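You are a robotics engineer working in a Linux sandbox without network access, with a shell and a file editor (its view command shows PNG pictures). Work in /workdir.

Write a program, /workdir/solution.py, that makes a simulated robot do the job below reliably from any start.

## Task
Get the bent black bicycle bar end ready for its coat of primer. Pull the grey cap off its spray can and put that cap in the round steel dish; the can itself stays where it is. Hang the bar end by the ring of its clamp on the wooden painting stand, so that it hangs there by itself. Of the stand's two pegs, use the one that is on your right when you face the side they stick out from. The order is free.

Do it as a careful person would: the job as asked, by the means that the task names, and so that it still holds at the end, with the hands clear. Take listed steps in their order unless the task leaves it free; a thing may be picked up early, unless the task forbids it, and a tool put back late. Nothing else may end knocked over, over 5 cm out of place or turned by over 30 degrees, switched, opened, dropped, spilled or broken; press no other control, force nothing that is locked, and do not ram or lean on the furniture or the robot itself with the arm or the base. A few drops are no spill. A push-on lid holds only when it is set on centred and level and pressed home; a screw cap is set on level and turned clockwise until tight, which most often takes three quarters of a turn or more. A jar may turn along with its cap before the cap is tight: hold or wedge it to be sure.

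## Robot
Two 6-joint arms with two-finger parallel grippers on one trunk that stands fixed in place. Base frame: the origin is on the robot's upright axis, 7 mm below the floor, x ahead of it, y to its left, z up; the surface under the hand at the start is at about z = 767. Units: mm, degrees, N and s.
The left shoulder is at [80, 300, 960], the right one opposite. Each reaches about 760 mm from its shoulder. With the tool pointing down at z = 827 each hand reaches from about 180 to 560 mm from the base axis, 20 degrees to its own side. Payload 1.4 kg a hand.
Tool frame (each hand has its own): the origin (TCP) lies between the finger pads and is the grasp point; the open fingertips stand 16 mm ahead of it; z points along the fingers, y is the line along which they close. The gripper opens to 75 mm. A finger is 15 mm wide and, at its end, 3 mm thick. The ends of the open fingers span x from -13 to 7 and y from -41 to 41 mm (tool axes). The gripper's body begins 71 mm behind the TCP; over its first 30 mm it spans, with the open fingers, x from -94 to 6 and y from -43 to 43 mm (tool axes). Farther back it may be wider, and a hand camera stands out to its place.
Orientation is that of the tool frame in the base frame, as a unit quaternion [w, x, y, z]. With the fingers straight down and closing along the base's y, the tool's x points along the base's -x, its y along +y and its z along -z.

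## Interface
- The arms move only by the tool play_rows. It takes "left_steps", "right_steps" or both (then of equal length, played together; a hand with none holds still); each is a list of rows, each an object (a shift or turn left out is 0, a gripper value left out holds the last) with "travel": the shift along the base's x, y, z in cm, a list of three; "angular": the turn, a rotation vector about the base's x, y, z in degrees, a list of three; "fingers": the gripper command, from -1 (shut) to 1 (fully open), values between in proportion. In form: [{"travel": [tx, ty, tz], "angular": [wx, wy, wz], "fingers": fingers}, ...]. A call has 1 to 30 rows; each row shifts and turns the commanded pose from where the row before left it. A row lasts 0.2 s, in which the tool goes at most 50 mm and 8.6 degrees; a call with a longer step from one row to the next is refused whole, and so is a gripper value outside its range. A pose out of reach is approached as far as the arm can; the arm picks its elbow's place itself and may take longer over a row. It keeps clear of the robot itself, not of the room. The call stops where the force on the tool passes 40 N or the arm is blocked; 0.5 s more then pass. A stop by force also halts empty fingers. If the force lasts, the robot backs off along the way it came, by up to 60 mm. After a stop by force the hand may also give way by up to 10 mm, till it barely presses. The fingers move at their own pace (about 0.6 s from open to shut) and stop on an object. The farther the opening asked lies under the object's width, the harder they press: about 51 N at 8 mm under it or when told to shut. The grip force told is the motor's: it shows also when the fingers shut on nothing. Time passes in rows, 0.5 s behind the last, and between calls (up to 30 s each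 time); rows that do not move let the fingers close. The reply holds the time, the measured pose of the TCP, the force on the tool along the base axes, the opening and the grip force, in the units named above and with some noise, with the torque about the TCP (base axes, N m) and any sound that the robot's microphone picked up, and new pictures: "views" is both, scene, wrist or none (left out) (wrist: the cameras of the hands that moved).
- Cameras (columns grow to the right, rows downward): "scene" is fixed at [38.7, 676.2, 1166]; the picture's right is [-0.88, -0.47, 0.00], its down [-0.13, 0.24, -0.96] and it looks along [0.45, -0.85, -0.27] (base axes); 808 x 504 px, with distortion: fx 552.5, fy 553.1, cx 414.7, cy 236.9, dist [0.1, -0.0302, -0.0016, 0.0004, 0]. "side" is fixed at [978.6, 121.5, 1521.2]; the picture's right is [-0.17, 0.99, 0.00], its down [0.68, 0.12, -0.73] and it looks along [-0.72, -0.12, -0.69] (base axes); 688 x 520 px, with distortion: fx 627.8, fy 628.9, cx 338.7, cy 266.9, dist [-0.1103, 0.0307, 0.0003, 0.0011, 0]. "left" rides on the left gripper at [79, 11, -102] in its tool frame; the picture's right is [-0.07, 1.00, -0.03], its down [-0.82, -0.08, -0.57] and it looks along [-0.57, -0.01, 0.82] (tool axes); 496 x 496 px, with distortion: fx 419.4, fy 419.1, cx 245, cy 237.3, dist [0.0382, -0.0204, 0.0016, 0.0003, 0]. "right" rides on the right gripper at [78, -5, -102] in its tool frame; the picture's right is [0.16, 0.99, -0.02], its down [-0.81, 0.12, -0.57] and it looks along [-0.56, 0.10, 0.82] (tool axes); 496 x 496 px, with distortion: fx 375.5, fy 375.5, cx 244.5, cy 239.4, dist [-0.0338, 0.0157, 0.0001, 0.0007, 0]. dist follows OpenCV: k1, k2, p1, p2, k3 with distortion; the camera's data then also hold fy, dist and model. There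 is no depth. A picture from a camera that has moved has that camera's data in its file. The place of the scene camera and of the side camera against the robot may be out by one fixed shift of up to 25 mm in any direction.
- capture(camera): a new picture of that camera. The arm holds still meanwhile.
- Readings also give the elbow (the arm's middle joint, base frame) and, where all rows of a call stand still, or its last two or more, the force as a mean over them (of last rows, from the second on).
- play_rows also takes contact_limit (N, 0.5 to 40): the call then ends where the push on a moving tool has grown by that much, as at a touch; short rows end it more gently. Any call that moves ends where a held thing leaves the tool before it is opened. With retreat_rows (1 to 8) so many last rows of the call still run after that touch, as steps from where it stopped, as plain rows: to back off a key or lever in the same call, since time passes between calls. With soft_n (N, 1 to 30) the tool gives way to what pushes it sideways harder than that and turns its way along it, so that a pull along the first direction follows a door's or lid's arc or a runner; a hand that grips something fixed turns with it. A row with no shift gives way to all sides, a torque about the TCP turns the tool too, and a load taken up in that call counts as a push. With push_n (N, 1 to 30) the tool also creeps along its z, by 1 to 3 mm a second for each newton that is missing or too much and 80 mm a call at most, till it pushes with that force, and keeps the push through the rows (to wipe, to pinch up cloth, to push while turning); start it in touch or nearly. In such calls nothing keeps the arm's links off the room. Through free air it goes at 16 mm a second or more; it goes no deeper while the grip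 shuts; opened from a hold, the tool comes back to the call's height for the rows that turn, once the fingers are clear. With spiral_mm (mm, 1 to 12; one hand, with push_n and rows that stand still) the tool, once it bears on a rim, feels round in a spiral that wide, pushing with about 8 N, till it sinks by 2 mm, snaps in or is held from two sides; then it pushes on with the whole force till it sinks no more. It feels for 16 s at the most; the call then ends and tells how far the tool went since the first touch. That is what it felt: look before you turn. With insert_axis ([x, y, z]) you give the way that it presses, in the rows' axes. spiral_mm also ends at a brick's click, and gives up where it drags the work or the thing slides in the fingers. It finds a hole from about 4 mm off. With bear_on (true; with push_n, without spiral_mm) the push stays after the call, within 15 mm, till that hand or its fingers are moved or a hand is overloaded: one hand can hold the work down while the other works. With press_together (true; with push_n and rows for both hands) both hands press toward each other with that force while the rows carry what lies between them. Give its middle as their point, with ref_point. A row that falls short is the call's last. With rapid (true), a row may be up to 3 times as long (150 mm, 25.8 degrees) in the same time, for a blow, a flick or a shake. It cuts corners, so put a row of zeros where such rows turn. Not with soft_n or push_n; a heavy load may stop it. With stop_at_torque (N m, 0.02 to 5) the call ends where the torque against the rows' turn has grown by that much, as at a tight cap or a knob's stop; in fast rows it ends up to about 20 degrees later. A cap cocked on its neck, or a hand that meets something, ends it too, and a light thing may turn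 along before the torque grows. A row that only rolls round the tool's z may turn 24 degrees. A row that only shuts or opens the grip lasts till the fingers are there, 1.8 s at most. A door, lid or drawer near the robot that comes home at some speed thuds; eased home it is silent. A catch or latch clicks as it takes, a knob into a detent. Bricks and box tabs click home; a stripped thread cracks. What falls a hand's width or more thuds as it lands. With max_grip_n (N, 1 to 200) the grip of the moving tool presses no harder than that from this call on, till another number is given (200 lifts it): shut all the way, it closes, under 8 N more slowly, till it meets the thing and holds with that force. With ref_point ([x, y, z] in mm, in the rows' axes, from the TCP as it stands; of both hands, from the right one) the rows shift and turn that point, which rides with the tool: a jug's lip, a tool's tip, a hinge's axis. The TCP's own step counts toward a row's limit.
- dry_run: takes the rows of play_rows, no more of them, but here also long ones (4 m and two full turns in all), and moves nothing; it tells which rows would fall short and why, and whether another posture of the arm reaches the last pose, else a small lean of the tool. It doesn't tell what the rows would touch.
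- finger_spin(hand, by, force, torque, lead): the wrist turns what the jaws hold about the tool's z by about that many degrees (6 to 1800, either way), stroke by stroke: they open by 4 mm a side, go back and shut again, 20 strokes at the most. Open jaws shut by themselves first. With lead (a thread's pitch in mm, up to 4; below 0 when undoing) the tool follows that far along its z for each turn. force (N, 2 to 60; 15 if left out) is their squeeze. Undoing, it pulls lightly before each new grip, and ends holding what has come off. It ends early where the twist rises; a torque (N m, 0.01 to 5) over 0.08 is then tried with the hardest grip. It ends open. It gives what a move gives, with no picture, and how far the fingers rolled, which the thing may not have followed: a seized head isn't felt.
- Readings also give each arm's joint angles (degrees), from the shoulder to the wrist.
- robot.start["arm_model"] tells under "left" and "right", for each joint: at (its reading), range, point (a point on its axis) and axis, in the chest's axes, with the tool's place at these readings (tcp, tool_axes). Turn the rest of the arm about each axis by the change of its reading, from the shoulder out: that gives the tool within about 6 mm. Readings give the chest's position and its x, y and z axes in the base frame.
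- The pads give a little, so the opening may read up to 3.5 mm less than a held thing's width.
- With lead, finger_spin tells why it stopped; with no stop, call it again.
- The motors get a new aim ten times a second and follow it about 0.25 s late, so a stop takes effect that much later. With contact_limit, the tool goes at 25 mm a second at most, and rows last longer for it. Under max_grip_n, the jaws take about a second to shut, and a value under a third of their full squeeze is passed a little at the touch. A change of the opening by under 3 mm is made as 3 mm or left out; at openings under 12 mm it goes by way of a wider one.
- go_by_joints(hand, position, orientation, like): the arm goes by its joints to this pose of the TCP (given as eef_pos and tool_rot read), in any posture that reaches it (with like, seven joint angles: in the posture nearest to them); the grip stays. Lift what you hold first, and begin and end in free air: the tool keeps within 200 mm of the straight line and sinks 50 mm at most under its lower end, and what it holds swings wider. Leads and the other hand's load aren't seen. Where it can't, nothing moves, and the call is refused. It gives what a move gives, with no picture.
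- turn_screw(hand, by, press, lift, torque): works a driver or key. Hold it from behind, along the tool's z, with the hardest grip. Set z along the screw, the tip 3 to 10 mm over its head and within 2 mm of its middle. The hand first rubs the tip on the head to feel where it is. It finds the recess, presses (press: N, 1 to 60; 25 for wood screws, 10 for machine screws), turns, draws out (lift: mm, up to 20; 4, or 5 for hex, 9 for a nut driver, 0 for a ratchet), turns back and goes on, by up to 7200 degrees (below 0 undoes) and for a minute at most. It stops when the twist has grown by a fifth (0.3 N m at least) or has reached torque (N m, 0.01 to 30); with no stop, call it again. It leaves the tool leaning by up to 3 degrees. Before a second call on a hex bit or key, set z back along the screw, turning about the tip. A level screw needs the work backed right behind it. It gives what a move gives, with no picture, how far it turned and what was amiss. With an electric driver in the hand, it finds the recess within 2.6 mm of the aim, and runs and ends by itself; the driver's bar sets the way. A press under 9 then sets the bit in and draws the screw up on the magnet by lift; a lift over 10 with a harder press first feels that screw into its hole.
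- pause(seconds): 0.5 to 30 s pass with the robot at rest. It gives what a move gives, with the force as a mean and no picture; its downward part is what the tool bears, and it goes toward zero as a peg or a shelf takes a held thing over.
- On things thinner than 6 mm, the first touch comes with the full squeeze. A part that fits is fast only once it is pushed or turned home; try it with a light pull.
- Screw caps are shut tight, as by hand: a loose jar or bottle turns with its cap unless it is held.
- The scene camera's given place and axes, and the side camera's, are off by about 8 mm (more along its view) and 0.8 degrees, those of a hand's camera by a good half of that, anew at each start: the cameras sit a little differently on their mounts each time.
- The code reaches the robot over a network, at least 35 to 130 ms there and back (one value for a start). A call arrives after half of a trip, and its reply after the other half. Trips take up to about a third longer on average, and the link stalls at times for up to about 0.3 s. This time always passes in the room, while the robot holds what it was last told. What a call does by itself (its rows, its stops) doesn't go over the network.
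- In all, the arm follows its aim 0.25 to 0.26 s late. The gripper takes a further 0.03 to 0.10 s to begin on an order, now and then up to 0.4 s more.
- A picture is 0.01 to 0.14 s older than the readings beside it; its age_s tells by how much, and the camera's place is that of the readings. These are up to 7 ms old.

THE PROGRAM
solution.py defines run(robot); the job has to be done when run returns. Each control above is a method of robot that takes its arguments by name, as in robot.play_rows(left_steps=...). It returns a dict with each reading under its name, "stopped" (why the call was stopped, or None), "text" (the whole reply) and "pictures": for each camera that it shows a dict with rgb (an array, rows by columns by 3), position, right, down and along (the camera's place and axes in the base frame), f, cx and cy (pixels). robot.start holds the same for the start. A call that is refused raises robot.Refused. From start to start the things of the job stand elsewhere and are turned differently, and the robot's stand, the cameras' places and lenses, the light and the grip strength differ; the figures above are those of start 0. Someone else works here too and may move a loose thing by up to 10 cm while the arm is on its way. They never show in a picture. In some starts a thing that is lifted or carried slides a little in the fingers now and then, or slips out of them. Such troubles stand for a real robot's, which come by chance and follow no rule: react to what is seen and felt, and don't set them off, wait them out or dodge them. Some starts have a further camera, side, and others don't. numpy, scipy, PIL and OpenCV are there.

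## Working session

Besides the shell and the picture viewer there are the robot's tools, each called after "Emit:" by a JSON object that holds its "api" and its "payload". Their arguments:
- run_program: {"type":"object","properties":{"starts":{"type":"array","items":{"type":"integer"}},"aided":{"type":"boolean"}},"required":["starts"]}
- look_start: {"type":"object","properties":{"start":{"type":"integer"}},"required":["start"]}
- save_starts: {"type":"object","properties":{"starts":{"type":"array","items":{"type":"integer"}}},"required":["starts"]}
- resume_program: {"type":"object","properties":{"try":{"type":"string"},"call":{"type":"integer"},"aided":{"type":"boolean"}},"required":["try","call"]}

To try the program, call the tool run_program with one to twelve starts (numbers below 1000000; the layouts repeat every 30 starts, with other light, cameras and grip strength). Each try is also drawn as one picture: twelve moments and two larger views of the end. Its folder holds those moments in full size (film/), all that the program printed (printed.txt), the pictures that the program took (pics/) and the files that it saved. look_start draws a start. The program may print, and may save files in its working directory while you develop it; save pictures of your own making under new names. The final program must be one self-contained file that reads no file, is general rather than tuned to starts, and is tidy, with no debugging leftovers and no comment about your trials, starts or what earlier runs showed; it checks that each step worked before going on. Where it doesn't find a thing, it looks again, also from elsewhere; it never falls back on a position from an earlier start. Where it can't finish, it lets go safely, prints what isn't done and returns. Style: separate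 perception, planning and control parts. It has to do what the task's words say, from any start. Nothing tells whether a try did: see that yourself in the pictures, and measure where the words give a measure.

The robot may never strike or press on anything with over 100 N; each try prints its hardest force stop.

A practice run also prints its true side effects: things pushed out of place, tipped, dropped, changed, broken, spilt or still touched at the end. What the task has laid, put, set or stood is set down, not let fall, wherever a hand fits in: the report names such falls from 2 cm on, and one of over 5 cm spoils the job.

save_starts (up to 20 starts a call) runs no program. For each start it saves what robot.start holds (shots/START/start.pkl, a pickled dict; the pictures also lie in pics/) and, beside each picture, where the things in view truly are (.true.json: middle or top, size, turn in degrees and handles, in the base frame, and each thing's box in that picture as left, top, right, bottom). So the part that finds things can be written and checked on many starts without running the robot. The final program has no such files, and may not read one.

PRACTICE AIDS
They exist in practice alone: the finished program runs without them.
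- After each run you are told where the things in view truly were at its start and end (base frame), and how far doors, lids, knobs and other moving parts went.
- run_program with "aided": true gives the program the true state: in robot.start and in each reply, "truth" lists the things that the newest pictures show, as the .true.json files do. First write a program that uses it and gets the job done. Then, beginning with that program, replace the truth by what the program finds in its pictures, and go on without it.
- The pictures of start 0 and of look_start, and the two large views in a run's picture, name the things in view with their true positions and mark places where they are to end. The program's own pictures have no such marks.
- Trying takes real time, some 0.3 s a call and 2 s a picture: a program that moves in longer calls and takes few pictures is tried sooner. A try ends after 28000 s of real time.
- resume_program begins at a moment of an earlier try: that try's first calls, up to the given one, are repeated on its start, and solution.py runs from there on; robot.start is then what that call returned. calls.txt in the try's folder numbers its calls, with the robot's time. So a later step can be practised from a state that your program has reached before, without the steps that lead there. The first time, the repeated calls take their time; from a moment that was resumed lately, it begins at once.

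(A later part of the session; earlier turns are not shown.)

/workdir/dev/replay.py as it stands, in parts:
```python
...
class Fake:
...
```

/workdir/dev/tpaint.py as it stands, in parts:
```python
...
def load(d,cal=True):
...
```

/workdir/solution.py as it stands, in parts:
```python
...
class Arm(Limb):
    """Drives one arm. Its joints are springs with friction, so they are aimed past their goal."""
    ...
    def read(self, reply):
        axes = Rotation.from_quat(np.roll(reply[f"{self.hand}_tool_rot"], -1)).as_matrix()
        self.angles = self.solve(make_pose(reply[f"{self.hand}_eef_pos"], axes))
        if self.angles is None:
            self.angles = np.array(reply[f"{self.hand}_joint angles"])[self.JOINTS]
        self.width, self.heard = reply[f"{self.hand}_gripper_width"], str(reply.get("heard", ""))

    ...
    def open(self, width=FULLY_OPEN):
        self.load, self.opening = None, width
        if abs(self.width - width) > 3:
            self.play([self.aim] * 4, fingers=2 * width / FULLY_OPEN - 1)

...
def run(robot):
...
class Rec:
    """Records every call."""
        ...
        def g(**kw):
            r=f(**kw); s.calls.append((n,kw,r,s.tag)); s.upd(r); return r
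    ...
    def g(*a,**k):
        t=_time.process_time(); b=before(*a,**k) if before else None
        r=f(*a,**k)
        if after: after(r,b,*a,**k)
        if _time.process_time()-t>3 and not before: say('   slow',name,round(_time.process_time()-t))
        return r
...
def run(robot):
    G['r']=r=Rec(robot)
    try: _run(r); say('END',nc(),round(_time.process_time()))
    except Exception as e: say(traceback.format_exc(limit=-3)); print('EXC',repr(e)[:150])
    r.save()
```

```bash
cd /workdir && cat src/kinematics.py && cat src/c_things.py
```

```text
from a_geometry import *


class Kinematics:
    """Closed-form kinematics of one arm, read from the robot's own arm model."""

    JOINTS = [0, 1, 3, 4, 5, 6]
    SQUARE = np.array([0.0, 0.0, 90.0, 0.0, 90.0, 0.0])  # upper arm up, forearm and tool ahead

    def __init__(self, model, chest):
        self.at = np.array(model["at"])[self.JOINTS]
        self.limits = np.array(model["range"])[self.JOINTS]
        self.points = np.array(model["point"])[self.JOINTS] + chest
        self.axes = unit(np.array(model["axis"])[self.JOINTS])
        self.tool = make_pose(np.array(model["tcp"]) + chest, square_axes(*model["tool_axes"]))
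        points, axes, tool = self.forward(self.SQUARE)
        self.signs = np.sign((axes * [Z, Y, Y, Y, Z, X]).sum(axis=1))
        self.base = points[0] * [1, 1, 0]
        self.shoulder = points[1] - self.base
        self.upper, self.fore = points[2] - points[1], points[3] - points[2]
        self.wrist_link = points[4, 0] - points[3, 0]
        self.wrist = apply(inverse(tool), points[3] + X * self.wrist_link)
        self.ahead = tool[:3, :3]

    def forward(self, angles):
        """A point on each joint's axis, the axes and the tool's pose."""
        motion, points, axes = np.eye(4), [], []
        for point, axis, change in zip(self.points, self.axes, angles - self.at):
            points.append(apply(motion, point))
            axes.append(motion[:3, :3] @ axis)
            motion = motion @ turn_about(point, axis * change)
        return np.array(points), np.array(axes), motion @ self.tool

    def solve(self, pose):
        """The joint angles for a tool pose with the elbow up, or None beyond the arm's length."""
        wrist = apply(pose, self.wrist) - self.base
        swing = heading(wrist)
        to_plane = rotation(-Z * swing)
        axes = to_plane @ pose[:3, :3]
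        pitch = heading([axes[0, 2], -axes[2, 2]])
        yaw = np.degrees(np.arcsin(np.clip(axes[1, 2], -1, 1)))
        pitched = rotation(Y * pitch)
        rolled = (pitched @ rotation(Z * yaw)).T @ axes @ self.ahead.T
        reach = to_plane @ wrist - pitched[:, 0] * self.wrist_link - self.shoulder
        upper, fore, span = length(self.upper), length(self.fore), length(reach)
        if not abs(upper - fore) < span < upper + fore:
            return None
        bend = np.arccos((span ** 2 - upper ** 2 - fore ** 2) / (2 * upper * fore))
        lean = heading(reach[[2, 0]]) - heading([upper + fore * np.cos(bend), fore * np.sin(bend)])
        elbow = np.degrees(bend) - heading(self.fore[[2, 0]])
        changes = [swing, lean, elbow, wrap(pitch - lean - elbow), yaw, heading(rolled[1:, 1])]
        return self.SQUARE + self.signs * changes

    def reserve(self, angles):
        """Degrees left to the nearest joint limit or to a straight elbow; below 0 out of reach."""
        if angles is None:
            return -90.0
        bend = angles[2] - self.SQUARE[2] + heading(self.fore[[2, 0]])
        return min((angles - self.limits[:, 0]).min(), (self.limits[:, 1] - angles).min(),
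                   (bend - 18.0) / 2)

    def torques(self, angles, force):
        """The joint torques (N m) with which the TCP exerts a force (N)."""
        points, axes, tool = self.forward(angles)
        return np.cross(axes, origin(tool) - points) @ force / 1000
from b_solids import *
from kinematics import *

# ======================================================================================
# What the things of the job, and the robot itself, look like.
# ======================================================================================

# A spray can, from the middle of its foot. The label's borders show as circles.
CAP_RADIUS, CAP_HALF, CAP_SEAT = 32.5, 22.5, 178.5
CAN_WALL = Rod(Z * 3, Z * 152, 33.0, rims=(0.18, 0.775))
CAN = Shape(CAN_WALL, Rod(Z * (CAP_SEAT - CAP_HALF), Z * (CAP_SEAT + CAP_HALF), CAP_RADIUS))
BARE_CAN = Shape(CAN_WALL, Rod(Z * 152, Z * 175, 17.0, rims=(1,)), Rod(Z * 175, Z * 191, 7.0, rims=(1,)))
CAP = Shape(Rod(-Z * CAP_HALF, Z * CAP_HALF, CAP_RADIUS), spacing=3.0)

# The dish, from the middle of its foot; its rim is what shows best.
DISH_FLOOR = 13.0


def dish_shape(radius):
    return Shape(Rod(Z * 41, Z * 42, radius, rims=(1,)), spacing=6.0)


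# The painting stand, from the middle of its foot. Its pegs stick out towards -y,
# so whoever faces them has +x on the right. A peg's frame is at its tip, y towards the board.
RIGHT_PEG, LEFT_PEG = (make_pose([x, -39.5, 256.2], rotation(-X * 4)) for x in (70, -70))
STAND_FOOT = 15.4
BOARD = Shape(Box([-129, 45.7, STAND_FOOT], [129, 62.8, 290]))
STAND = Shape(Box([-140, -75, 0], [140, 75, STAND_FOOT]), *BOARD.solids,
              *(Rod(origin(peg), apply(peg, Y * 84), 6.4, rims=(0,)) for peg in (RIGHT_PEG, LEFT_PEG)),
              spacing=6.0)

# The bar end, from the middle of its ring: x along the tube, y along the ring's axis.
# The tube's far part, its tail, is bent towards -y.
TUBE_RADIUS, RING_RADIUS, RING_HALF = 10.6, 16.0, 12.0
PEG_PLAY = 5.0  # between a peg and the ring's bore, all round
BAR_CORNER, BAR_BEND = X * 111.6, 55.4
BAR_LINE = ([X * 12] + [[88, -45, 0] + 45 * bearing(90 - angle) for angle in np.linspace(0, BAR_BEND, 4)]
            + [BAR_CORNER + 77 * bearing(-BAR_BEND)])
BAR = Shape(Rod(-Y * RING_HALF, Y * RING_HALF, RING_RADIUS), Rod([-21.3, 0, -9], [-21.3, 0, 9], 7.5),
            *(Rod(start, end, TUBE_RADIUS, rims=()) for start, end in zip(BAR_LINE, BAR_LINE[1:-1])),
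            Rod(BAR_LINE[-2], BAR_LINE[-1], TUBE_RADIUS, rims=(1,)), spacing=3.0)

TRUNK = Shape(Box([-110, -430, 700], [165, 430, 860]), Rod([-45, 0, 860], [-45, 0, 1800], 30),
              Rod([60, 300, 860], [60, 300, 990], 50), Rod([60, -300, 860], [60, -300, 990], 50))

# A finger's outline as the hand's camera sees it: tool frame, but y from the finger's inner face.
FULLY_OPEN = 75.0
FINGER_OUTLINE = np.array([[13, 18.6, -55], [9.5, 5.9, -16], [6.5, 2.1, 16],
                           [-4, 0, 15.5], [-16, 0, 1.8], [-43, 0, -40]])
FINGER_ROOT = np.array([[-62, 0, -52], [-62, 0, -70], [14, 22, -70]])

# The hand's bulk as balls (x, y, z, radius).
FINGER_BALLS = np.vstack([np.linspace(first, last, count) for first, last, count in (
    ((5, 1.5, 14.5, 1.5), (6, 3, -16, 3.5), 5), ((5, 4.5, -26, 4.5), (3, 10, -60, 10), 4),
    ((-3, 1.5, 14.5, 1.5), (-37, 8, -44, 8), 7), ((-50, 10, -56, 10), (-82, 10, -64, 10), 3),
    ((-8, 4, -20, 4), (-25, 10, -60, 10), 3))])
HAND_BALLS = np.vstack([[(x, y, -86, 16) for x in (-78, -44, -10) for y in (-46, -16, 16, 46)],
                        np.linspace((-44, 0, -116, 35), (-44, 0, -170, 36), 3),
                        np.linspace((5, 0, -124, 10), (68, 0, -124, 10), 4), [(97, 0, -124, 23)]])


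def both_fingers(points, width):
    """Points, or balls, of one finger as they lie on both at an opening."""
    first, second = np.array(points, float), np.array(points, float)
    first[:, 1] += width / 2
    second[:, 1] = -first[:, 1]
    return first, second


class OpenFingers:
    """The outline of the open fingers, to be fitted like a shape."""
    spacing, middle = 2.5, np.zeros(3)

    @staticmethod
    def edges(eye, spacing):
        points, tangents = [], []
        for corners in both_fingers(FINGER_OUTLINE, FULLY_OPEN):
            for start, end in zip(corners, corners[1:]):
                stations = spaced(length(end - start), spacing)
                points.append((start + end) / 2 + np.outer(stations, unit(end - start)))
                tangents.append(np.tile(unit(end - start), (len(stations), 1)))
        return np.vstack(points), np.vstack(tangents)


@dataclass(eq=False)
class Thing:
    """A shape at a pose: in the base frame or, while it is held, in the tool frame."""
    shape: Shape
    pose: np.ndarray

    @property
    def middle(self):
        return apply(self.pose, self.shape.middle)

    def gap(self, balls):
        return (self.shape.distance(apply(inverse(self.pose), balls[:, :3])) - balls[:, 3]).min()

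    def hides(self, eye, points, grow=-0.3):
        back = inverse(self.pose)
        return self.shape.hides(apply(back, eye), apply(back, points), grow)


def ring_on_peg(stand, depth, swing, twist=0.0):
    """The bar end's pose with its ring round the right peg's axis and its bend away from the board."""
    return stand.pose @ RIGHT_PEG @ make_pose(Y * depth, rotation(Y * (90 - swing)) @ rotation(X * twist))


class Limb(Kinematics):
    """An arm's kinematics together with its calibration, its present state and its bulk."""

    def __init__(self, model, chest):
        super().__init__(model, chest)
        self.errors = np.zeros(6), np.zeros(3)  # of the joints' readings and of the arm's place
        self.mount = np.eye(4)                  # the camera within the tool frame
        self.table_colour = None                # as the hand's camera sees it
        self.angles, self.width, self.load = self.at, FULLY_OPEN, None

    def angles_for(self, pose):
        """The readings at which the tool is truly at a pose, or None beyond the arm's length."""
        offsets, shift = self.errors
        angles = self.solve(shifted(pose, -shift))
        return None if angles is None else angles - offsets

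    def pose_at(self, angles, errors=None):
        offsets, shift = errors or self.errors
        return shifted(self.forward(angles + offsets)[2], shift)

    @property
    def pose(self):
        return self.pose_at(self.angles)

    def bulk(self, *poses):
        """All the balls of the arm at these poses, or else where it is."""
        postures = [self.angles_for(pose) for pose in poses] or [self.angles]
        return np.vstack([part for angles in postures for part in self.balls(angles, self.width, self.load)])

    def balls(self, angles, width, load=None):
        """The bulk of the fingers with their load, of hand and forearm, and of the upper arm."""
        offsets, shift = self.errors
        points, axes, tool = self.forward(angles + offsets)
        points, tool = points + shift, shifted(tool, shift)
        crook = points[2] + 55 * unit(np.cross(points[3] - points[2], axes[2] * self.signs[2]))
        motor = apply(tool, self.wrist) + 58 * axes[4] * self.signs[4]
        forearm = np.linspace([*crook, 42], [*points[3], 45], 7)
        tips = np.vstack([*both_fingers(FINGER_BALLS, width)]
                         + ([moved_balls(load.pose, load.shape.balls)] if load else []))
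        return (moved_balls(tool, tips), np.vstack([moved_balls(tool, HAND_BALLS), [*motor, 42], forearm]),
                np.linspace([*points[1], 42], [*points[2], 42], 6))
```

```bash
cd /workdir/dev && cat > sagtrace.py <<'EOF'
"""sagtrace.py RUN [a b]: per glide: target-measured joint error, sag"""
import sys,os,types,numpy as np
from replay import Fake,Out
np.set_printoptions(suppress=True,precision=2,linewidth=200)
d=os.path.abspath(sys.argv[1]); a,b=(map(int,sys.argv[2:4]) if sys.argv[2:] else (0,10**9))
os.makedirs('/tmp/rp',exist_ok=True); os.chdir('/tmp/rp')
m=types.ModuleType('sol'); sys.modules['sol']=m; exec(compile(open('/workdir/solution.py').read(),'sol','exec'),m.__dict__)
m.Rec.save=lambda s:None; m.pic=lambda *a:''
F=Fake(d,b); g=m.Arm.glide
def glide(s,way,pace):
    sag=s.sag; g(s,way,pace)
    np.set_printoptions(suppress=True,precision=2,linewidth=200)
    if F.i>=a: print(F.i,s.hand[0],'L' if s.load else ' ',way[-1].round(),'err',way[-1]-s.angles,'aim-q',s.aim-s.angles,'sag',sag,'tr',s.trend.round(),file=sys.__stdout__)
m.Arm.glide=glide
try: m.run(F)
except Out as e: print(e)
EOF
python3 sagtrace.py ../runs/022_start172 136 195 | grep " r "
```

```text
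137 r L [ 32.  38.  83.  59. 104.  89.] err [ 0.09 -0.34 -1.01  0.52  0.66  0.14] aim-q [ 0.24 -1.46 -2.23  2.12  1.2   0.08] sag [-0.   -0.64 -0.85  1.3   0.29 -0.31] tr [ 1. -1. -1.  1.  1.  1.]
143 r L [ 32.  75.  66. -57. 120.  55.] err [ 0.09 -0.22  1.44 -2.32 -0.14 -0.18] aim-q [-0.01 -0.59 -0.38 -1.12  0.8  -0.66] sag [ 0.05 -0.84 -1.45  1.5   0.69 -0.23] tr [-1.  1. -1. -1.  1. -1.]
145 r L [ 32.  75.  66. -57. 120.  55.] err [ 0.   -0.26  0.95 -1.06 -0.26  0.09] aim-q [ 0.05 -1.47  0.73 -1.25  0.36 -0.5 ] sag [ 0.11 -0.98 -0.59  0.11  0.6  -0.34] tr [-0. -0.  1. -1.  0. -1.]
146 r L [ 32.  75.  66. -57. 120.  55.] err [ 0.02 -0.23  0.19 -0.08  0.18 -0.02] aim-q [ 0.07 -1.84  0.54 -0.91  0.38 -0.4 ] sag [ 0.11 -1.14 -0.02 -0.53  0.44 -0.28] tr [-0. -1.  1. -1. -1. -0.]
147 r L [ 32.  75.  66. -57. 120.  55.] err [-0.04 -0.21  0.02 -0.09 -0.35 -0.04] aim-q [ 0.04 -1.96  0.49 -0.97  0.26 -0.46] sag [ 0.12 -1.27  0.1  -0.58  0.55 -0.29] tr [-0. -1.  1. -1.  0. -1.]
148 r L [ 32.  75.  66. -57. 120.  55.] err [ 0.09 -0.19 -0.04 -0.07  0.15 -0.07] aim-q [ 0.11 -2.07  0.44 -1.    0.24 -0.58] sag [ 0.09 -1.4   0.11 -0.63  0.34 -0.32] tr [-1. -1.  1. -1. -1. -1.]
149 r L [ 32.  75.  66. -57. 120.  55.] err [-0.03 -0.16 -0.08  0.07  0.07  0.11] aim-q [ 0.14 -2.14  0.29 -0.9   0.49 -0.49] sag [ 0.15 -1.5   0.09 -0.67  0.43 -0.36] tr [ 0. -1.  1. -1. -0. -1.]
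150 r L [ 32.  75.  66. -57. 120.  55.] err [ 0.02 -0.18 -0.04  0.1   0.01  0.17] aim-q [ 0.14 -2.16  0.08 -0.69  0.58 -0.18] sag [ 0.13 -1.5   0.04 -0.63  0.47 -0.29] tr [-0. -1.  0. -1.  0. -0.]
156 r L [ 31.  73.  70. -58. 118.  57.] err [-0.1  -0.7   0.45 -0.22 -0.24 -0.47] aim-q [-0.11 -2.68  0.83 -1.09 -0.01 -0.41] sag [ 0.15 -1.5   0.01 -0.57  0.48 -0.19] tr [-1. -1.  1. -1. -1.  1.]
157 r L [ 31.  73.  70. -58. 118.  57.] err [ 0.01 -0.54 -0.25  0.1   0.27  0.04] aim-q [-0.06 -2.52  0.4  -0.91  0.35 -0.68] sag [ 0.08 -1.5   0.28 -0.7   0.34 -0.47] tr [-1. -1.  1. -1. -1. -1.]
158 r L [ 31.  73.  70. -58. 118.  57.] err [-0.02 -0.56 -0.17  0.17 -0.09  0.01] aim-q [-0.08 -2.54 -0.3  -0.59  0.59 -0.62] sag [ 0.09 -1.5   0.13 -0.64  0.5  -0.45] tr [-1. -1. -1. -0.  1. -1.]
159 r L [ 31.  73.  70. -58. 118.  57.] err [-0.01 -0.56 -0.13  0.16 -0.01 -0.04] aim-q [-0.09 -2.54 -0.47 -0.16  0.46 -0.65] sag [ 0.08 -1.5   0.03 -0.55  0.44 -0.44] tr [-1. -1. -1.  1.  0. -1.]
160 r L [ 31.  73.  70. -58. 118.  57.] err [-0.01 -0.54 -0.14  0.15 -0.01 -0.04] aim-q [-0.09 -2.52 -0.56  0.    0.43 -0.75] sag [ 0.07 -1.5  -0.05 -0.45  0.43 -0.47] tr [-1. -1. -1.  1.  0. -1.]
161 r L [ 31.  73.  70. -58. 118.  57.] err [-0.01 -0.51 -0.09 -0.05 -0.03  0.14] aim-q [-0.09 -2.49 -0.6  -0.11  0.38 -0.6 ] sag [ 0.06 -1.5  -0.13 -0.36  0.42 -0.5 ] tr [-1. -1. -1.  1. -0. -1.]
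165 r L [-18.  -8.  93.  82.  88.  -2.] err [-0.24  1.84 -2.39  1.79 -0.62  0.03] aim-q [-0.33 -0.14 -2.21  1.7  -0.46 -0.63] sag [ 0.06 -1.5  -0.19 -0.39  0.4  -0.41] tr [-1. -1.  1.  1. -1. -1.]
172 r L [ 32.  62.  81. -47. 118.  59.] err [ 0.2  -1.12  1.76 -1.2   0.5  -0.13] aim-q [ 0.26 -1.03  0.63 -0.81  0.78 -0.59] sag [-0.09 -0.4  -1.5   0.69  0.03 -0.39] tr [ 1.  1.  1. -1.  1. -0.]
174 r L [ 33.  63.  80. -47. 120.  59.] err [ 0.18 -0.68  0.51 -0.26  0.28 -0.12] aim-q [ 0.36 -2.23  0.44 -0.59  0.86 -0.85] sag [ 0.03 -1.07 -0.44 -0.03  0.33 -0.47] tr [ 1. -1.  1. -1.  1. -1.]
175 r L [ 33.  63.  80. -47. 120.  59.] err [ 0.16 -0.65  0.54 -0.32  0.26 -0.13] aim-q [ 0.45 -2.61  0.78 -0.81  1.   -0.92] sag [ 0.14 -1.48 -0.14 -0.19  0.5  -0.55] tr [ 1. -1.  1. -1.  1. -1.]
176 r L [ 33.  63.  80. -47. 120.  59.] err [-0.02 -0.68  0.14 -0.23  0.24 -0.17] aim-q [ 0.36 -2.66  0.7  -0.91  1.14 -1.04] sag [ 0.23 -1.5   0.19 -0.38  0.65 -0.62] tr [ 1. -1.  1. -1.  1. -1.]
177 r L [ 33.  63.  80. -47. 120.  59.] err [-0.07 -0.68 -0.17 -0.13 -0.1   0.07] aim-q [ 0.28 -2.66  0.48 -0.95  0.94 -0.9 ] sag [ 0.22 -1.5   0.28 -0.52  0.79 -0.72] tr [ 1. -1.  1. -1.  1. -1.]
178 r L [ 33.  63.  80. -47. 120.  59.] err [-0.04 -0.54 -0.24 -0.08 -0.22  0.06] aim-q [ 0.2  -2.52 -0.1  -0.98  0.59 -0.76] sag [ 0.18 -1.5   0.18 -0.6   0.73 -0.68] tr [ 0. -1. -0. -1.  0. -1.]
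179 r L [ 33.  63.  80. -47. 120.  59.] err [-0.05 -0.53  0.06  0.05 -0.07  0.11] aim-q [ 0.13 -2.51 -0.28 -0.9   0.28 -0.58] sag [ 0.16 -1.5   0.04 -0.65  0.6  -0.65] tr [ 0. -1. -1. -1. -1. -0.]
186 r L [ 32.  62.  81. -49. 118.  59.] err [-0.01 -0.67  0.19 -0.25  0.16  0.09] aim-q [-0.03 -2.65  0.63 -1.17  0.47 -0.44] sag [ 0.13 -1.5   0.07 -0.62  0.56 -0.58] tr [-1. -1.  1. -1. -1.  0.]
187 r L [ 32.  62.  81. -49. 118.  59.] err [ 0.05 -0.61 -0.04  0.06 -0.03  0.12] aim-q [ 0.02 -2.59  0.51 -1.01  0.64 -0.21] sag [ 0.12 -1.5   0.18 -0.77  0.65 -0.53] tr [-1. -1.  1. -1.  0.  1.]
188 r L [ 32.  62.  81. -49. 118.  59.] err [ 0.07 -0.66 -0.23  0.48  0.08  0.03] aim-q [ 0.13 -2.64  0.19 -0.44  0.68 -0.18] sag [ 0.15 -1.5   0.16 -0.73  0.63 -0.46] tr [-1. -1.  1. -1. -0.  1.]
189 r L [ 32.  62.  81. -49. 118.  59.] err [-0.01 -0.71 -0.08  0.16  0.01 -0.01] aim-q [ 0.15 -2.69 -0.37  0.01  0.81 -0.21] sag [ 0.19 -1.5   0.02 -0.45  0.68 -0.44] tr [-0. -1. -1.  1.  0.  1.]
190 r L [ 32.  62.  81. -49. 118.  59.] err [ 0.01 -0.66 -0.04 -0.05  0.01  0.04] aim-q [ 0.16 -2.64 -0.44 -0.1   0.83 -0.19] sag [ 0.19 -1.5  -0.03 -0.35  0.69 -0.45] tr [-0. -1. -1.  1.  1.  1.]
191 r L [ 32.  62.  81. -49. 118.  59.] err [-0.09 -0.68  0.22 -0.02 -0.31 -0.13] aim-q [ 0.08 -2.66 -0.21 -0.2   0.53 -0.31] sag [ 0.19 -1.5  -0.06 -0.38  0.7  -0.43] tr [-0. -1. -1.  1.  1.  1.]
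194 r L [-18.  -8.  93.  82.  88.  -2.] err [-0.37  1.82 -2.51  1.72 -0.78  0.04] aim-q [-0.38 -0.16 -2.07  1.63 -0.52 -0.72] sag [ 0.14 -1.5   0.07 -0.39  0.51 -0.51] tr [-1. -1.  1.  1. -1. -1.]
```

```bash
cd /workdir/dev && python3 sagtrace.py ../runs/022_start172 0 137 | grep " r " | cut -c1-190 | awk 'NR%1==0' | sed 's/  */ /g' | cut -c1-150
```

```text
3 r [ 0. 19. 69. 84. 90. -0.] err [ 0.11 0.12 -0.44 0.01 0.23 0.31] aim-q [ 0.11 -0.36 -0.81 0.31 0.2 0.31] sag [0. 0. 0. 0. 0. 0.] tr [-0. -1. -1. 1.
4 r [-18. -10. 95. 81. 89. -3.] err [-0.04 0.13 0.13 0.3 -0.15 -0.11] aim-q [-0.12 -0.28 0.24 0.01 -0.19 -0.17] sag [ 0.07 0.07 -0.26 0.01 0.14 0.19] 
16 r [ 3. -18. 105. 80. 100. 37.] err [ 0.23 0.33 -0.13 0.42 0.2 0.34] aim-q [0.43 0. 0.06 0.31 0.49 0.71] sag [ 0.04 0.15 -0.18 0.19 0.05 0.12] tr [ 
18 r [ 30. -6. 97. 82. 102. 57.] err [-0.24 -0.44 -0.01 -0.55 0.03 -0.09] aim-q [ 0.09 0.39 -0.64 0.19 0.44 0.49] sag [ 0.18 0.35 -0.26 0.44 0.17 0.32
20 r [ 31. -14. 98. 67. 98. 14.] err [-0. 0.2 -0.03 -0.24 0.05 -0.03] aim-q [ 0.19 -0.19 0.08 -0.43 -0.02 -0.01] sag [ 0.04 0.09 -0.27 0.11 0.18 0.27]
22 r [ 40. -14. 99. 74. 85. -14.] err [-0.07 0.63 -0.21 0.16 -0.1 -0.33] aim-q [ 0.11 0.43 -0.12 0.43 -0.14 -0.33] sag [ 0.04 0.21 -0.28 -0.03 0.21 0.
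24 r [-26. -16. 105. 79. 81. -37.] err [ 0.33 0.04 0.16 -0.2 0.02 0.37] aim-q [ 0.17 0.15 0.12 0.16 -0.08 0.17] sag [-0.01 0.59 -0.41 0.06 0.15 0.05] 
26 r [-18. -10. 95. 81. 89. -3.] err [ 0.09 -0.89 0.2 -0.07 0. 0.04] aim-q [ 0.43 0.21 -0.48 0.17 0.41 0.56] sag [ 0.19 0.61 -0.31 -0.06 0.16 0.27] tr
40 r [42. 29. 72. 36. 87. -1.] err [-0.09 0.51 -0.76 0.99 0.18 -0.43] aim-q [ 0.3 1.07 -1.32 0.59 0.09 0.12] sag [ 0.24 0.08 -0.19 -0.1 0.16 0.3 ] tr 
41 r [42. 29. 72. 36. 87. -1.] err [-0.1 0.24 -0.35 0.15 -0.03 0.09] aim-q [ 0.14 1.11 -1.37 0.94 0.29 -0.12] sag [ 0.18 0.39 -0.65 0.49 0.27 0.04] tr
43 r [42. 29. 75. 32. 87. -1.] err [-0.06 -0.1 0.48 -0.47 -0.1 -0. ] aim-q [ 0.21 0.91 -0.01 -0.19 0.41 0.26] sag [ 0.12 0.53 -0.86 0.58 0.25 0.09] tr
45 r [42. 29. 75. 32. 87. -1.] err [ 0.06 -0.16 -0.39 0.42 0.02 0.06] aim-q [ 0.29 0.29 -0.6 0.41 0.47 0.4 ] sag [ 0.08 0.47 -0.57 0.3 0.2 0.09] tr [ 
46 r [42. 29. 75. 32. 87. -1.] err [ 0.04 -0.16 -0.2 -0.12 0.01 -0.26] aim-q [ 0.31 -0.26 -1.38 0.73 0.47 0.11] sag [ 0.12 0.38 -0.81 0.55 0.21 0.13] 
47 r [42. 29. 75. 32. 87. -1.] err [ 0.02 -0.17 -0.11 0.18 0.09 -0.01] aim-q [ 0.31 -0.37 -1.41 0.72 0.55 -0.23] sag [ 0.14 0.28 -0.93 0.48 0.21 -0.03
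48 r [42. 29. 75. 32. 87. -1.] err [-0.19 -0.13 0.23 -0.21 -0.39 -0.02] aim-q [ 0.11 -0.43 -1.14 0.67 0.13 -0.26] sag [ 0.15 0.18 -1. 0.59 0.27 -0.03]
49 r [42. 30. 83. 24. 87. -1.] err [-0.08 0.46 0.02 0.15 -0.02 0.17] aim-q [-0.06 1.04 -0.47 0.31 -0.24 -0.08] sag [ 0.04 0.1 -0.86 0.46 0.03 -0.05] t
50 r [42. 30. 83. 24. 87. -1.] err [ 0.04 0.16 -0.35 0.2 0.12 0.16] aim-q [-0.07 1.02 -0.83 0.76 -0.11 0.28] sag [-0.01 0.37 -0.85 0.55 0.02 0.05] tr 
61 r L [42. 29. 70. 37. 87. -1.] err [ 0.03 -0.51 -0.83 0.7 0.26 -0.41] aim-q [ 0.1 0.44 -2.26 1.67 0.25 -0.01] sag [ 0.01 0.47 -1.06 0.67 0.1 0.15] t
67 r L [ 11. -3. 135. 4. 88. -0.] err [-0.01 -1.35 0.96 -0.15 -0.29 0.01] aim-q [-0.13 -1.66 -0.17 0.64 0.21 -0.05] sag [ 0.03 0.17 -1.5 1.09 0.25 -0.
72 r L [ 10. 2. 141. -8. 88. -0.] err [-0.06 -1.04 0.36 0.23 0.1 -0.23] aim-q [-0.19 -1.2 -0.2 0.93 -0.01 -0.21] sag [ 0.02 -0.64 -0.93 1. 0.08 -0.09]
77 r L [ 10. 2. 141. -8. 88. -0.] err [-0.04 -0.14 0.14 0.15 -0.26 -0.23] aim-q [-0.09 -1.88 -0.2 1.58 -0.14 -0.7 ] sag [-0.01 -1.26 -0.71 1.13 0.14 -
79 r L [ 10. 12. 145. -22. 88. -0.] err [ 0.06 -0.52 0.2 0.15 0.03 0.01] aim-q [-0.06 -1.39 -0.05 1.07 -0.23 -0.61] sag [-0.04 -1.35 -0.63 1.22 -0.01 
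80 r L [ 10. 16. 146. -27. 88. -0.] err [ 0.05 -0.15 0.38 0.07 0.1 -0.03] aim-q [ 0.02 -1.17 0.24 1.08 -0.09 -0.63] sag [-0. -1.5 -0.5 1.31 0.01 -0.36
81 r L [ 10. 17. 146. -28. 88. -0.] err [0.09 0.3 0.49 0.75 0.17 0.01] aim-q [ 0.11 -0.72 0.35 1.76 0.14 -0.6 ] sag [-0. -1.5 -0.5 1.31 0.01 -0.36] tr
82 r L [ 10. 17. 146. -29. 88. -0.] err [-0.09 -0.04 0.19 -0.1 -0.06 -0.05] aim-q [-0.1 -1.54 -0.32 1.21 -0.05 -0.41] sag [-0. -1.5 -0.5 1.31 0.01 -0.
84 r [ 10. 3. 141. -10. 88. -0.] err [ 0.02 -0.06 -0.38 0.66 -0. 0.02] aim-q [-0.01 -2.04 -1.14 2.2 0.01 -0.33] sag [-0.06 -1.5 -0.39 1.25 -0.03 -0.39
85 r [ 12. -20. 113. 67. 89. 2.] err [-0.11 1.71 -1.46 -0.02 -0.03 -0.26] aim-q [-0.01 -0.27 -2.45 1.78 0.19 -0.39] sag [-0.05 -1.5 -0.62 1.5 -0.03 -0
87 r [ 12. -14. 116. 58. 89. 2.] err [-0.07 0.04 -0.05 -0.14 -0.17 -0.05] aim-q [-0.33 0.05 -1.17 1.05 -0.17 -0.83] sag [-0.11 -0.47 -1.5 1.49 -0.05 -
89 r [17. 11. 75. 51. 89. 1.] err [ 0.11 0.9 -0.9 0.16 0.18 0.21] aim-q [ 0.11 0.93 -2.77 1.27 -0.05 -0.6 ] sag [-0.16 -0.45 -1.5 1.41 -0.15 -0.56] tr
91 r [-18. -8. 93. 82. 88. -2.] err [-0.17 0.54 -0.84 -0.08 -0.07 0.08] aim-q [-0.41 0.15 -1.97 1.72 -0.36 -0.6 ] sag [-0.09 0.09 -1.5 1.5 -0.04 -0.43
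121 r [ 31. 37. 84. 57. 104. 87.] err [ 0.14 -0.72 0.14 0.39 0.48 0.16] aim-q [ 0.1 0.18 -1.73 1.54 0.65 0.03] sag [-0.19 0.42 -1.5 1.45 -0.08 -0.39] 
122 r [ 31. 37. 84. 57. 104. 87.] err [ 0.21 -0.64 0.35 0.16 0.38 0.09] aim-q [ 0.26 -1.13 -1.08 1.96 0.83 0.05] sag [-0.11 -0.01 -1.41 1.5 0.21 -0.29
123 r [ 31. 37. 84. 57. 104. 87.] err [ 0.03 -0.32 -0.34 0.27 0.09 -0.02] aim-q [ 0.21 -1.2 -1.17 2.07 0.77 -0.01] sag [ 0.02 -0.4 -1.2 1.5 0.43 -0.24
124 r [ 31. 37. 84. 57. 104. 87.] err [-0.08 -0.17 0.42 -0.29 -0.08 -0.08] aim-q [ 0.12 -1.24 -1.35 1.51 0.65 -0.11] sag [ 0.04 -0.59 -1.41 1.5 0.49 -
127 r [ 32. 42. 86. 51. 104. 89.] err [ 0.13 0.07 -0.1 0.47 0.05 0.12] aim-q [ 0.27 -0.14 -0.88 1.49 0.72 0.07] sag [-0. -0.69 -1.15 1.32 0.44 -0.3 ] 
129 r [ 31. 44. 86. 49. 102. 86.] err [-0.08 0.1 0.16 0.52 -0.25 -0.26] aim-q [-0.16 -0.06 -1.21 1.72 -0.03 -0.74] sag [ 0.07 -0.65 -1.21 1.5 0.47 -0.
130 r [ 31. 44. 86. 49. 102. 86.] err [-0.03 -0.1 0.22 -0.18 -0.11 0.12] aim-q [-0.15 -0.21 -0.67 1.62 -0.04 -0.51] sag [ 0.02 -0.59 -1.12 1.5 0.32 -0
131 r [ 31. 45. 87. 48. 102. 86.] err [ 0.09 -0.13 0.28 0.09 0.08 0.16] aim-q [-0.06 -0.29 -0.34 1.18 0.08 -0.17] sag [ 0.01 -0.65 -0.99 1.39 0.25 -0.
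133 r [ 31. 46. 87. 47. 102. 86.] err [ 0.08 0.2 0.19 0.35 0.12 -0.05] aim-q [ 0.03 0.03 -0.42 1.44 0.44 -0.34] sag [ 0.01 -0.65 -0.99 1.39 0.25 -0.31
134 r [ 31. 46. 88. 46. 102. 86.] err [ 0.02 0.71 0.49 -0.46 0.11 -0.01] aim-q [ 0.05 0.54 -0.13 0.63 0.62 -0.38] sag [ 0.01 -0.65 -0.99 1.39 0.25 -0.
135 r [ 31. 45. 87. 46. 101. 86.] err [-0.02 0.02 0.23 -0.15 0.06 -0.01] aim-q [-0.01 -0.63 -0.76 1.25 0.31 -0.32] sag [ 0.01 -0.65 -0.99 1.39 0.25 -0
137 r L [ 32. 38. 83. 59. 104. 89.] err [ 0.09 -0.34 -1.01 0.52 0.66 0.14] aim-q [ 0.24 -1.46 -2.23 2.12 1.2 0.08] sag [-0. -0.64 -0.85 1.3 0.29 -0.31
```

```bash
cd /workdir/dev && python3 -c "
import pickle,glob
st,calls=pickle.load(open('../runs/022_start172/calls.pkl','rb'))
for i in range(56,61):
    n,k,r,_=calls[i]; print(i+1,n,r['right_eef_pos'],r['left_eef_pos'],r['stopped'],r.get('heard'),[[round(x*10,1) for x in s['travel']] for s in k.get('right_steps',[])][:4])
print(calls[58][2]['text'][:900])
import os
for f in sorted(glob.glob('../runs/0[12]*/log.txt')):
    for l in open(f):
        if 'did not finish' in l: print(f[8:22],l.strip()[:220])
"; cat rec.py
```

```text
57 play_rows [453.1, 63.9, 946.1] [456.7, 61.3, 871.3] None None [[3.1, 3.0, 11.8], [0.0, 0.0, 0.0]]
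58 play_rows [453.4, 63.9, 946.5] [456.1, 61.4, 870.4] None None [[2.8, 2.8, 12.0], [0.0, 0.0, 0.0]]
59 play_rows [457.8, 67.2, 964.7] [456.8, 61.6, 872.8] stopped in row 2 (right hand): the arm was blocked; the commanded pose is now the measured one pop [[2.6, 2.5, 12.2], [0.0, 0.0, 0.0]]
60 play_rows [457.7, 67.2, 964.6] [457.4, 62.0, 872.9] None None []
61 play_rows [451.5, 64.7, 997.3] [457.4, 61.8, 872.9] None None [[0.1, 0.1, 0.0], [0.2, 0.2, 0.0], [0.3, 0.3, 0.1], [0.5, 0.5, 0.1]]
time_s: 181.1
left_eef_pos: [456.8, 61.6, 872.8]
left_tool_rot: [0.526, 0.447, 0.603, -0.4]
left_force: [-0.2, 0.4, -0.1]
left_moment: [0.02, -0.04, -0.09]
left_gripper_width: 65.2
left_gripper_force: 42.2
left_joint angles: [13.6, 34.6, 0.0, 130.3, -60.5, 30.6, -11.8]
left_elbow: [224.9, 259.8, 1176.9]
right_eef_pos: [457.8, 67.2, 964.7]
right_tool_rot: [0.361, -0.344, 0.851, 0.162]
right_force: [0.8, 0.7, 1.3]
right_moment: [-0.05, 0.01, 0.0]
right_gripper_width: 63.2
right_gripper_force: 28.5
right_joint angles: [41.9, 28.7, 0.0, 81.9, 22.9, 86.9, -0.9]
right_elbow: [169.0, -201.8, 1192.0]
left joints allow a turn about the tool's z of: [100.0, -130.0]
right joints allow a turn about the tool's z of: [120.0, -120.0]
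chest position: [-0.2, 0.1, 959.9]
chest axes: [[1.0, 0.0, 0.0], [0.0, 1.0, 0.0], [0.0, 0.0, 1.0]]
heard: pop
stops so far: 1
stopped in row 2 (right hand): the arm was bl
018_start136/l #58 SETBACK the right arm did not finish a move: stopped in row 2 (right hand): the held thing left the tool; the commanded pose is now the measured one
020_start145/l #121 SETBACK the right arm did not finish a move: stopped in row 28 (right hand): the force on the tool passed its limit at 40 N (the readings are from after the stop); the commanded pose is now the measured one
020_start145/l #180 SETBACK the right arm did not finish a move: stopped in row 26 (right hand): the arm was blocked (forearm on something outside); the commanded pose is now the measured one
020_start145/l #200 SETBACK the right arm did not finish a move: stopped in row 15 (right hand): the arm was blocked; the commanded pose is now the measured one
022_start172/l #59 SETBACK the right arm did not finish a move: stopped in row 2 (right hand): the arm was blocked; the commanded pose is now the measured one
import pickle, time as _time
LOG=open('log.txt','w')
np.set_printoptions(suppress=True,precision=1,linewidth=200)
def say(*a): print(*a,file=LOG,flush=True)
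class Rec:
    """Records every call."""
    def __init__(s,robot):
        s._r=robot; s.start=robot.start; s.Refused=robot.Refused; s.calls=[]; s.T={}; s.upd(robot.start); s.tag=''
    def upd(s,r):
        for t in r.get('truth',[]): s.T[t['name']]=t
    def __getattr__(s,n):
        f=getattr(s._r,n)
        def g(**kw):
            r=f(**kw); s.calls.append((n,kw,r,s.tag)); s.upd(r); return r
        return g
    def save(s): pickle.dump((s.start,s.calls),open('calls.pkl','wb'))
```

```bash
cd /workdir/dev && grep -n "PLAN\|REL\|SETBACK\|move\|settle" ../runs/022_start179/log.txt | tail -42 | cut -c1-110; N=$(grep SETBACK ../runs/022_start179/log.txt | head -1 | cut -d' ' -f1 | tr -d '#'); python3 sagtrace.py ../runs/022_start179 $((N-42)) $N | grep " L " | sed 's/  */ /g' | cut -c1-190
```

```text
13:   settle l 2 [0.1 0.1 0.5]
15:   settle l 2 [-0.7  0.1 -0.3]
17:   settle l 1 [-0.7  0.1 -0.5]
18:   move l [0.6 1.  0.6]
20:   settle r 4 [-0.4 -0.8 -0.8]
22:   settle r 1 [0.1 0.1 0.9]
24:   settle r 3 [0.1 0.1 0.1]
25:   move r [ 1.1 -0.2  1. ]
45:   settle r 2 [-0.2 -0.3 -0.2]
46:   move r [2.  1.  6.6]
51:PLAN bar left [48.  -1.1  3.8] lean,tilt [-16.   0.] via None
53:   settle l 1 [ 1.4 -0.2  0.4]
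55:   settle l 1 [0.7 0.5 0.1]
57:   settle l 3 [ 0.4  0.4 -0.2]
58:   move l [-0.2  0.4  2.4]
59:   move l [ 0.3 -0.2  4.4]
63:PLAN 0 0 0 34 [array([294.4, 173.5,  84. ]), array([293.3, 182.4, -65.4])]
64:   settle l 2 [-0.4 -0.6 -0.3]
66:#121 REL 2 ring [ -1.1 -37.4  -1.2] dload [-1.7 -0.1  0.1] [-0.3 -1.8 -0.1] dpeg [-2.8  2.8  3. ] v31 0.65/
67:   settle l 4 [-0.5  0.2 -0.5]
68:   move l [-0.8  0.7  6.5]
69:   settle l 6 [-0.1  0.4 -2.8]
71:#135 REL 2 ring [ -1.9 -21.2  -2.8] dload [-0.9 -0.4 -0.2] [ 1.  -1.5  0.3] dpeg [-1.3 -1.7 -0.3] v35 0.67/
72:   settle l 4 [ 0.  -0.5 -0.2]
74:#143 REL 2 ring [ -0.5 -20.   -0.7] dload [-0.  -0.1  0. ] [ 0.4 -0.   0.1] dpeg [-0.3 -0.9  0.5] v39 0.67/
75:   move l [-0.2  1.3  6.9]
76:   move l [0.4 9.  7.5]
77:#145 SETBACK the ring does not slide along the peg
78:   move l [ -0.3  -7.7 -11.1]
81:PLAN 0 0 8 45 [array([233.3, 251.5, -60.9]), array([333.4, 100.3, -70.6])]
82:   settle l 5 [ 0.2 -0.1  1.2]
84:#168 REL 2 ring [ -4.1 -43.6  -0.7] dload [-0.6 -0.4 -0.4] [ 0.8 -1.7  0.4] dpeg [-3.3 -3.3  1.4] v45 0.68/
85:   settle l 1 [-0.3  0.4  0.6]
86:   settle l 2 [0.6 0.  0.8]
88:#175 REL 2 ring [ -1.3 -20.2   1.1] dload [-0.4 -0.   0.3] [ 0.3  0.2 -0.1] dpeg [-0.1 -0.7 -0. ] v49 0.70/
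89:   move l [-0.4  0.  -0.3]
90:   move l [ 0.3 -0.1 -1.6]
92:#181 REL 2 ring [ 0.2 -1.7 -1.8] dload [-0.4  0.1  0.2] [-0.2  0.1 -0.1] dpeg [0.7 0.1 0.5] v53 0.71/0.36 0
93:   move l [-0.7 -0.4  1.4]
94:   move l [ 0.2 -0.5  0.8]
96:#187 REL 2 ring [-0.9 46.1  0.6] dload [0.5 0.5 0.8] [-1.1  0.2 -0.4] dpeg [-0.3  0.6 -0.4] v57 0.73/0.35 0
97:   move l [1.6 1.  1.4]
106 l L [-3. 56. 52. 71. 74. -1.] err [-0.04 -0.8 0.17 -0.02 -0.12 0.07] aim-q [-0.1 -1.72 0.41 0.26 -0. -0.07] sag [-0.01 -0.44 0.61 -0.03 -0.1 -0.04] tr [-0. -1. -1. 1. 1. -0.]
112 l L [ 32. 45. 89. -42. 132. -2.] err [ 0.26 -0.18 -0.43 -1.61 0.38 0.2 ] aim-q [ 0.38 -1.58 0.66 -1.95 0.46 -0.05] sag [-0.03 -0.92 0.71 -0.04 -0.17 0. ] tr [ 1. -1. 1. -1. 1. -1.]
114 l L [ 31. 43. 88. -35. 129. 1.] err [-0.1 -0.21 -0.66 0.59 0.1 0.23] aim-q [-0.13 -1.72 -0.58 -0.11 -0.09 0.6 ] sag [ 0.12 -1.03 0.46 -1. 0.06 0.12] tr [-1. -1. -1. 1. -1. 1.]
115 l L [ 31. 43. 88. -35. 129. 1.] err [-0.06 0.01 -0.08 0.05 -0.01 -0.11] aim-q [-0.15 -1.63 -0.39 -0.3 0.03 0.4 ] sag [ 0.06 -1.15 0.06 -0.65 0.12 0.26] tr [-1. -1. -1. 1. -0. 1.]
122 l L [ 32. 43. 86. -30. 130. 3.] err [ 0.15 -0.06 -0.09 0.09 0.07 -0.08] aim-q [ 0.32 -1.69 -0.45 -0.23 0.43 0.37] sag [ 0.02 -1.15 0.01 -0.62 0.12 0.2 ] tr [ 1. -1. -1. 1. 1. 1.]
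123 l L [ 32. 43. 86. -30. 130. 3.] err [ 0.11 -0.09 0.06 -0.05 -0.13 -0.1 ] aim-q [ 0.37 -1.75 -0.35 -0.31 0.27 0.17] sag [ 0.11 -1.19 -0.04 -0.56 0.16 0.15] tr [ 1. -1. -1. 1. 1. 0.]
124 l L [ 32. 43. 86. -30. 130. 3.] err [-0.01 0.18 -0.09 0.08 0.22 0.05] aim-q [ 0.32 -1.54 -0.33 -0.31 0.33 0.09] sag [ 0.18 -1.24 -0.01 -0.59 0.08 0.09] tr [ 1. -1. -1. 1. 0. -0.]
125 l L [ 32. 43. 86. -30. 130. 3.] err [-0.05 0.14 0.07 -0.71 -0.19 -0.29] aim-q [ 0.26 -0.92 -0.37 -0.95 0.27 -0.13] sag [ 0.17 -1.13 -0.06 -0.55 0.21 0.12] tr [ 1. 0. -1. 1. 1. 0.]
126 l L [ 33. 45. 82. -28. 131. 4.] err [ 0.06 0.76 -0.24 0.04 0.2 0.05] aim-q [ 0.35 0.18 -0.63 -0.63 0.55 -0.18] sag [ 0.14 -1.05 -0.02 -0.97 0.1 -0.05] tr [ 1. 1. -1. 1. 1. -1.]
127 l L [ 33. 45. 82. -28. 131. 4.] err [-0.02 0.27 -0.14 -0.06 0.22 -0.01] aim-q [ 0.3 0.15 -0.68 -0.71 0.68 -0.12] sag [ 0.18 -0.6 -0.16 -0.94 0.22 -0.02] tr [ 1. 1. -1. 1. 1. -0.]
128 l L [ 33. 45. 82. -28. 131. 4.] err [-0.05 -0.1 0.54 -0.32 -0.14 0.01] aim-q [ 0.24 -0.06 -0.08 -1.12 0.46 -0.13] sag [ 0.16 -0.44 -0.25 -0.98 0.35 -0.03] tr [ 1. 1. -1. 1. 1. -0.]
129 l L [ 33. 45. 82. -28. 131. 4.] err [-0.05 -0.12 0.46 -0.02 -0.23 0.04] aim-q [ 0.16 -0.46 0.91 -1.49 0.05 -0.09] sag [ 0.13 -0.5 0.07 -1.17 0.26 -0.02] tr [ 1. 0. 1. -1. 0. -0.]
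130 l L [ 33. 45. 82. -28. 131. 4.] err [-0.01 -0.08 -0.46 0.5 0.14 0.17] aim-q [ 0.12 -0.89 0.26 -0.98 0.01 0.13] sag [ 0.1 -0.57 0.35 -1.18 0.13 -0. ] tr [ 0. -0. 1. -1. -1. -0.]
131 l L [ 33. 45. 82. -28. 131. 4.] err [ 0.04 -0.11 -0.26 0.1 0.05 -0.13] aim-q [ 0.15 -1.21 -0.55 -0.48 0.24 0.22] sag [ 0.1 -0.62 0.08 -0.88 0.21 0.1 ] tr [ 0. -1. -1. 1. -0. 1.]
136 l L [ 33. 45. 82. -28. 131. 4.] err [ 0.03 -0.21 0.26 -0.41 -0.04 -0.07] aim-q [ 0.3 -1.37 -0.2 -1.14 0.45 -0.13] sag [ 0.12 -0.68 -0.08 -0.82 0.24 0.02] tr [ 1. -1. -1. 0. 1. -0.]
137 l L [ 33. 45. 82. -28. 131. 4.] err [-0.04 -0.15 0.17 -0.38 -0.02 -0.16] aim-q [ 0.25 -1.44 0.5 -1.75 0.37 -0.39] sag [ 0.14 -0.81 0.07 -1.07 0.21 -0.02] tr [ 1. -1. 1. -1. 1. -1.]
138 l L [ 33. 45. 82. -28. 131. 4.] err [ 0.01 -0.14 0.15 -0.37 0.02 -0.15] aim-q [ 0.23 -1.52 0.69 -1.97 0.37 -0.52] sag [ 0.11 -0.9 0.17 -1.3 0.2 -0.12] tr [ 1. -1. 1. -1. 1. -1.]
139 l L [ 33. 45. 82. -28. 131. 4.] err [-0. -0.1 -0.2 0.72 0.13 0.48] aim-q [ 0.24 -1.57 0.43 -1.08 0.52 0.02] sag [ 0.12 -0.99 0.26 -1.5 0.21 -0.21] tr [ 1. -1. 1. -1. 1. -1.]
144 l L [ 33. 47. 79. -27. 132. 4.] err [ 0.09 0.5 -0.22 0.91 -0.04 0.2 ] aim-q [ 0.36 -0.07 -0.45 0.14 0.5 0.52] sag [ 0.12 -1.05 0.14 -1.07 0.29 0.08] tr [ 1. 1. -1. 1. 1. 1.]
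145 l L [ 34. 49. 75. -25. 132. 4.] err [ 0.4 0.7 -0.08 -0.02 -1.49 -0.23] aim-q [ 0.73 0.43 -0.44 -0.25 -0.97 0.22] sag [ 0.17 -0.75 0.01 -0.53 0.27 0.19] tr [ 1. 1. -1. 1. 1. 1.]
```

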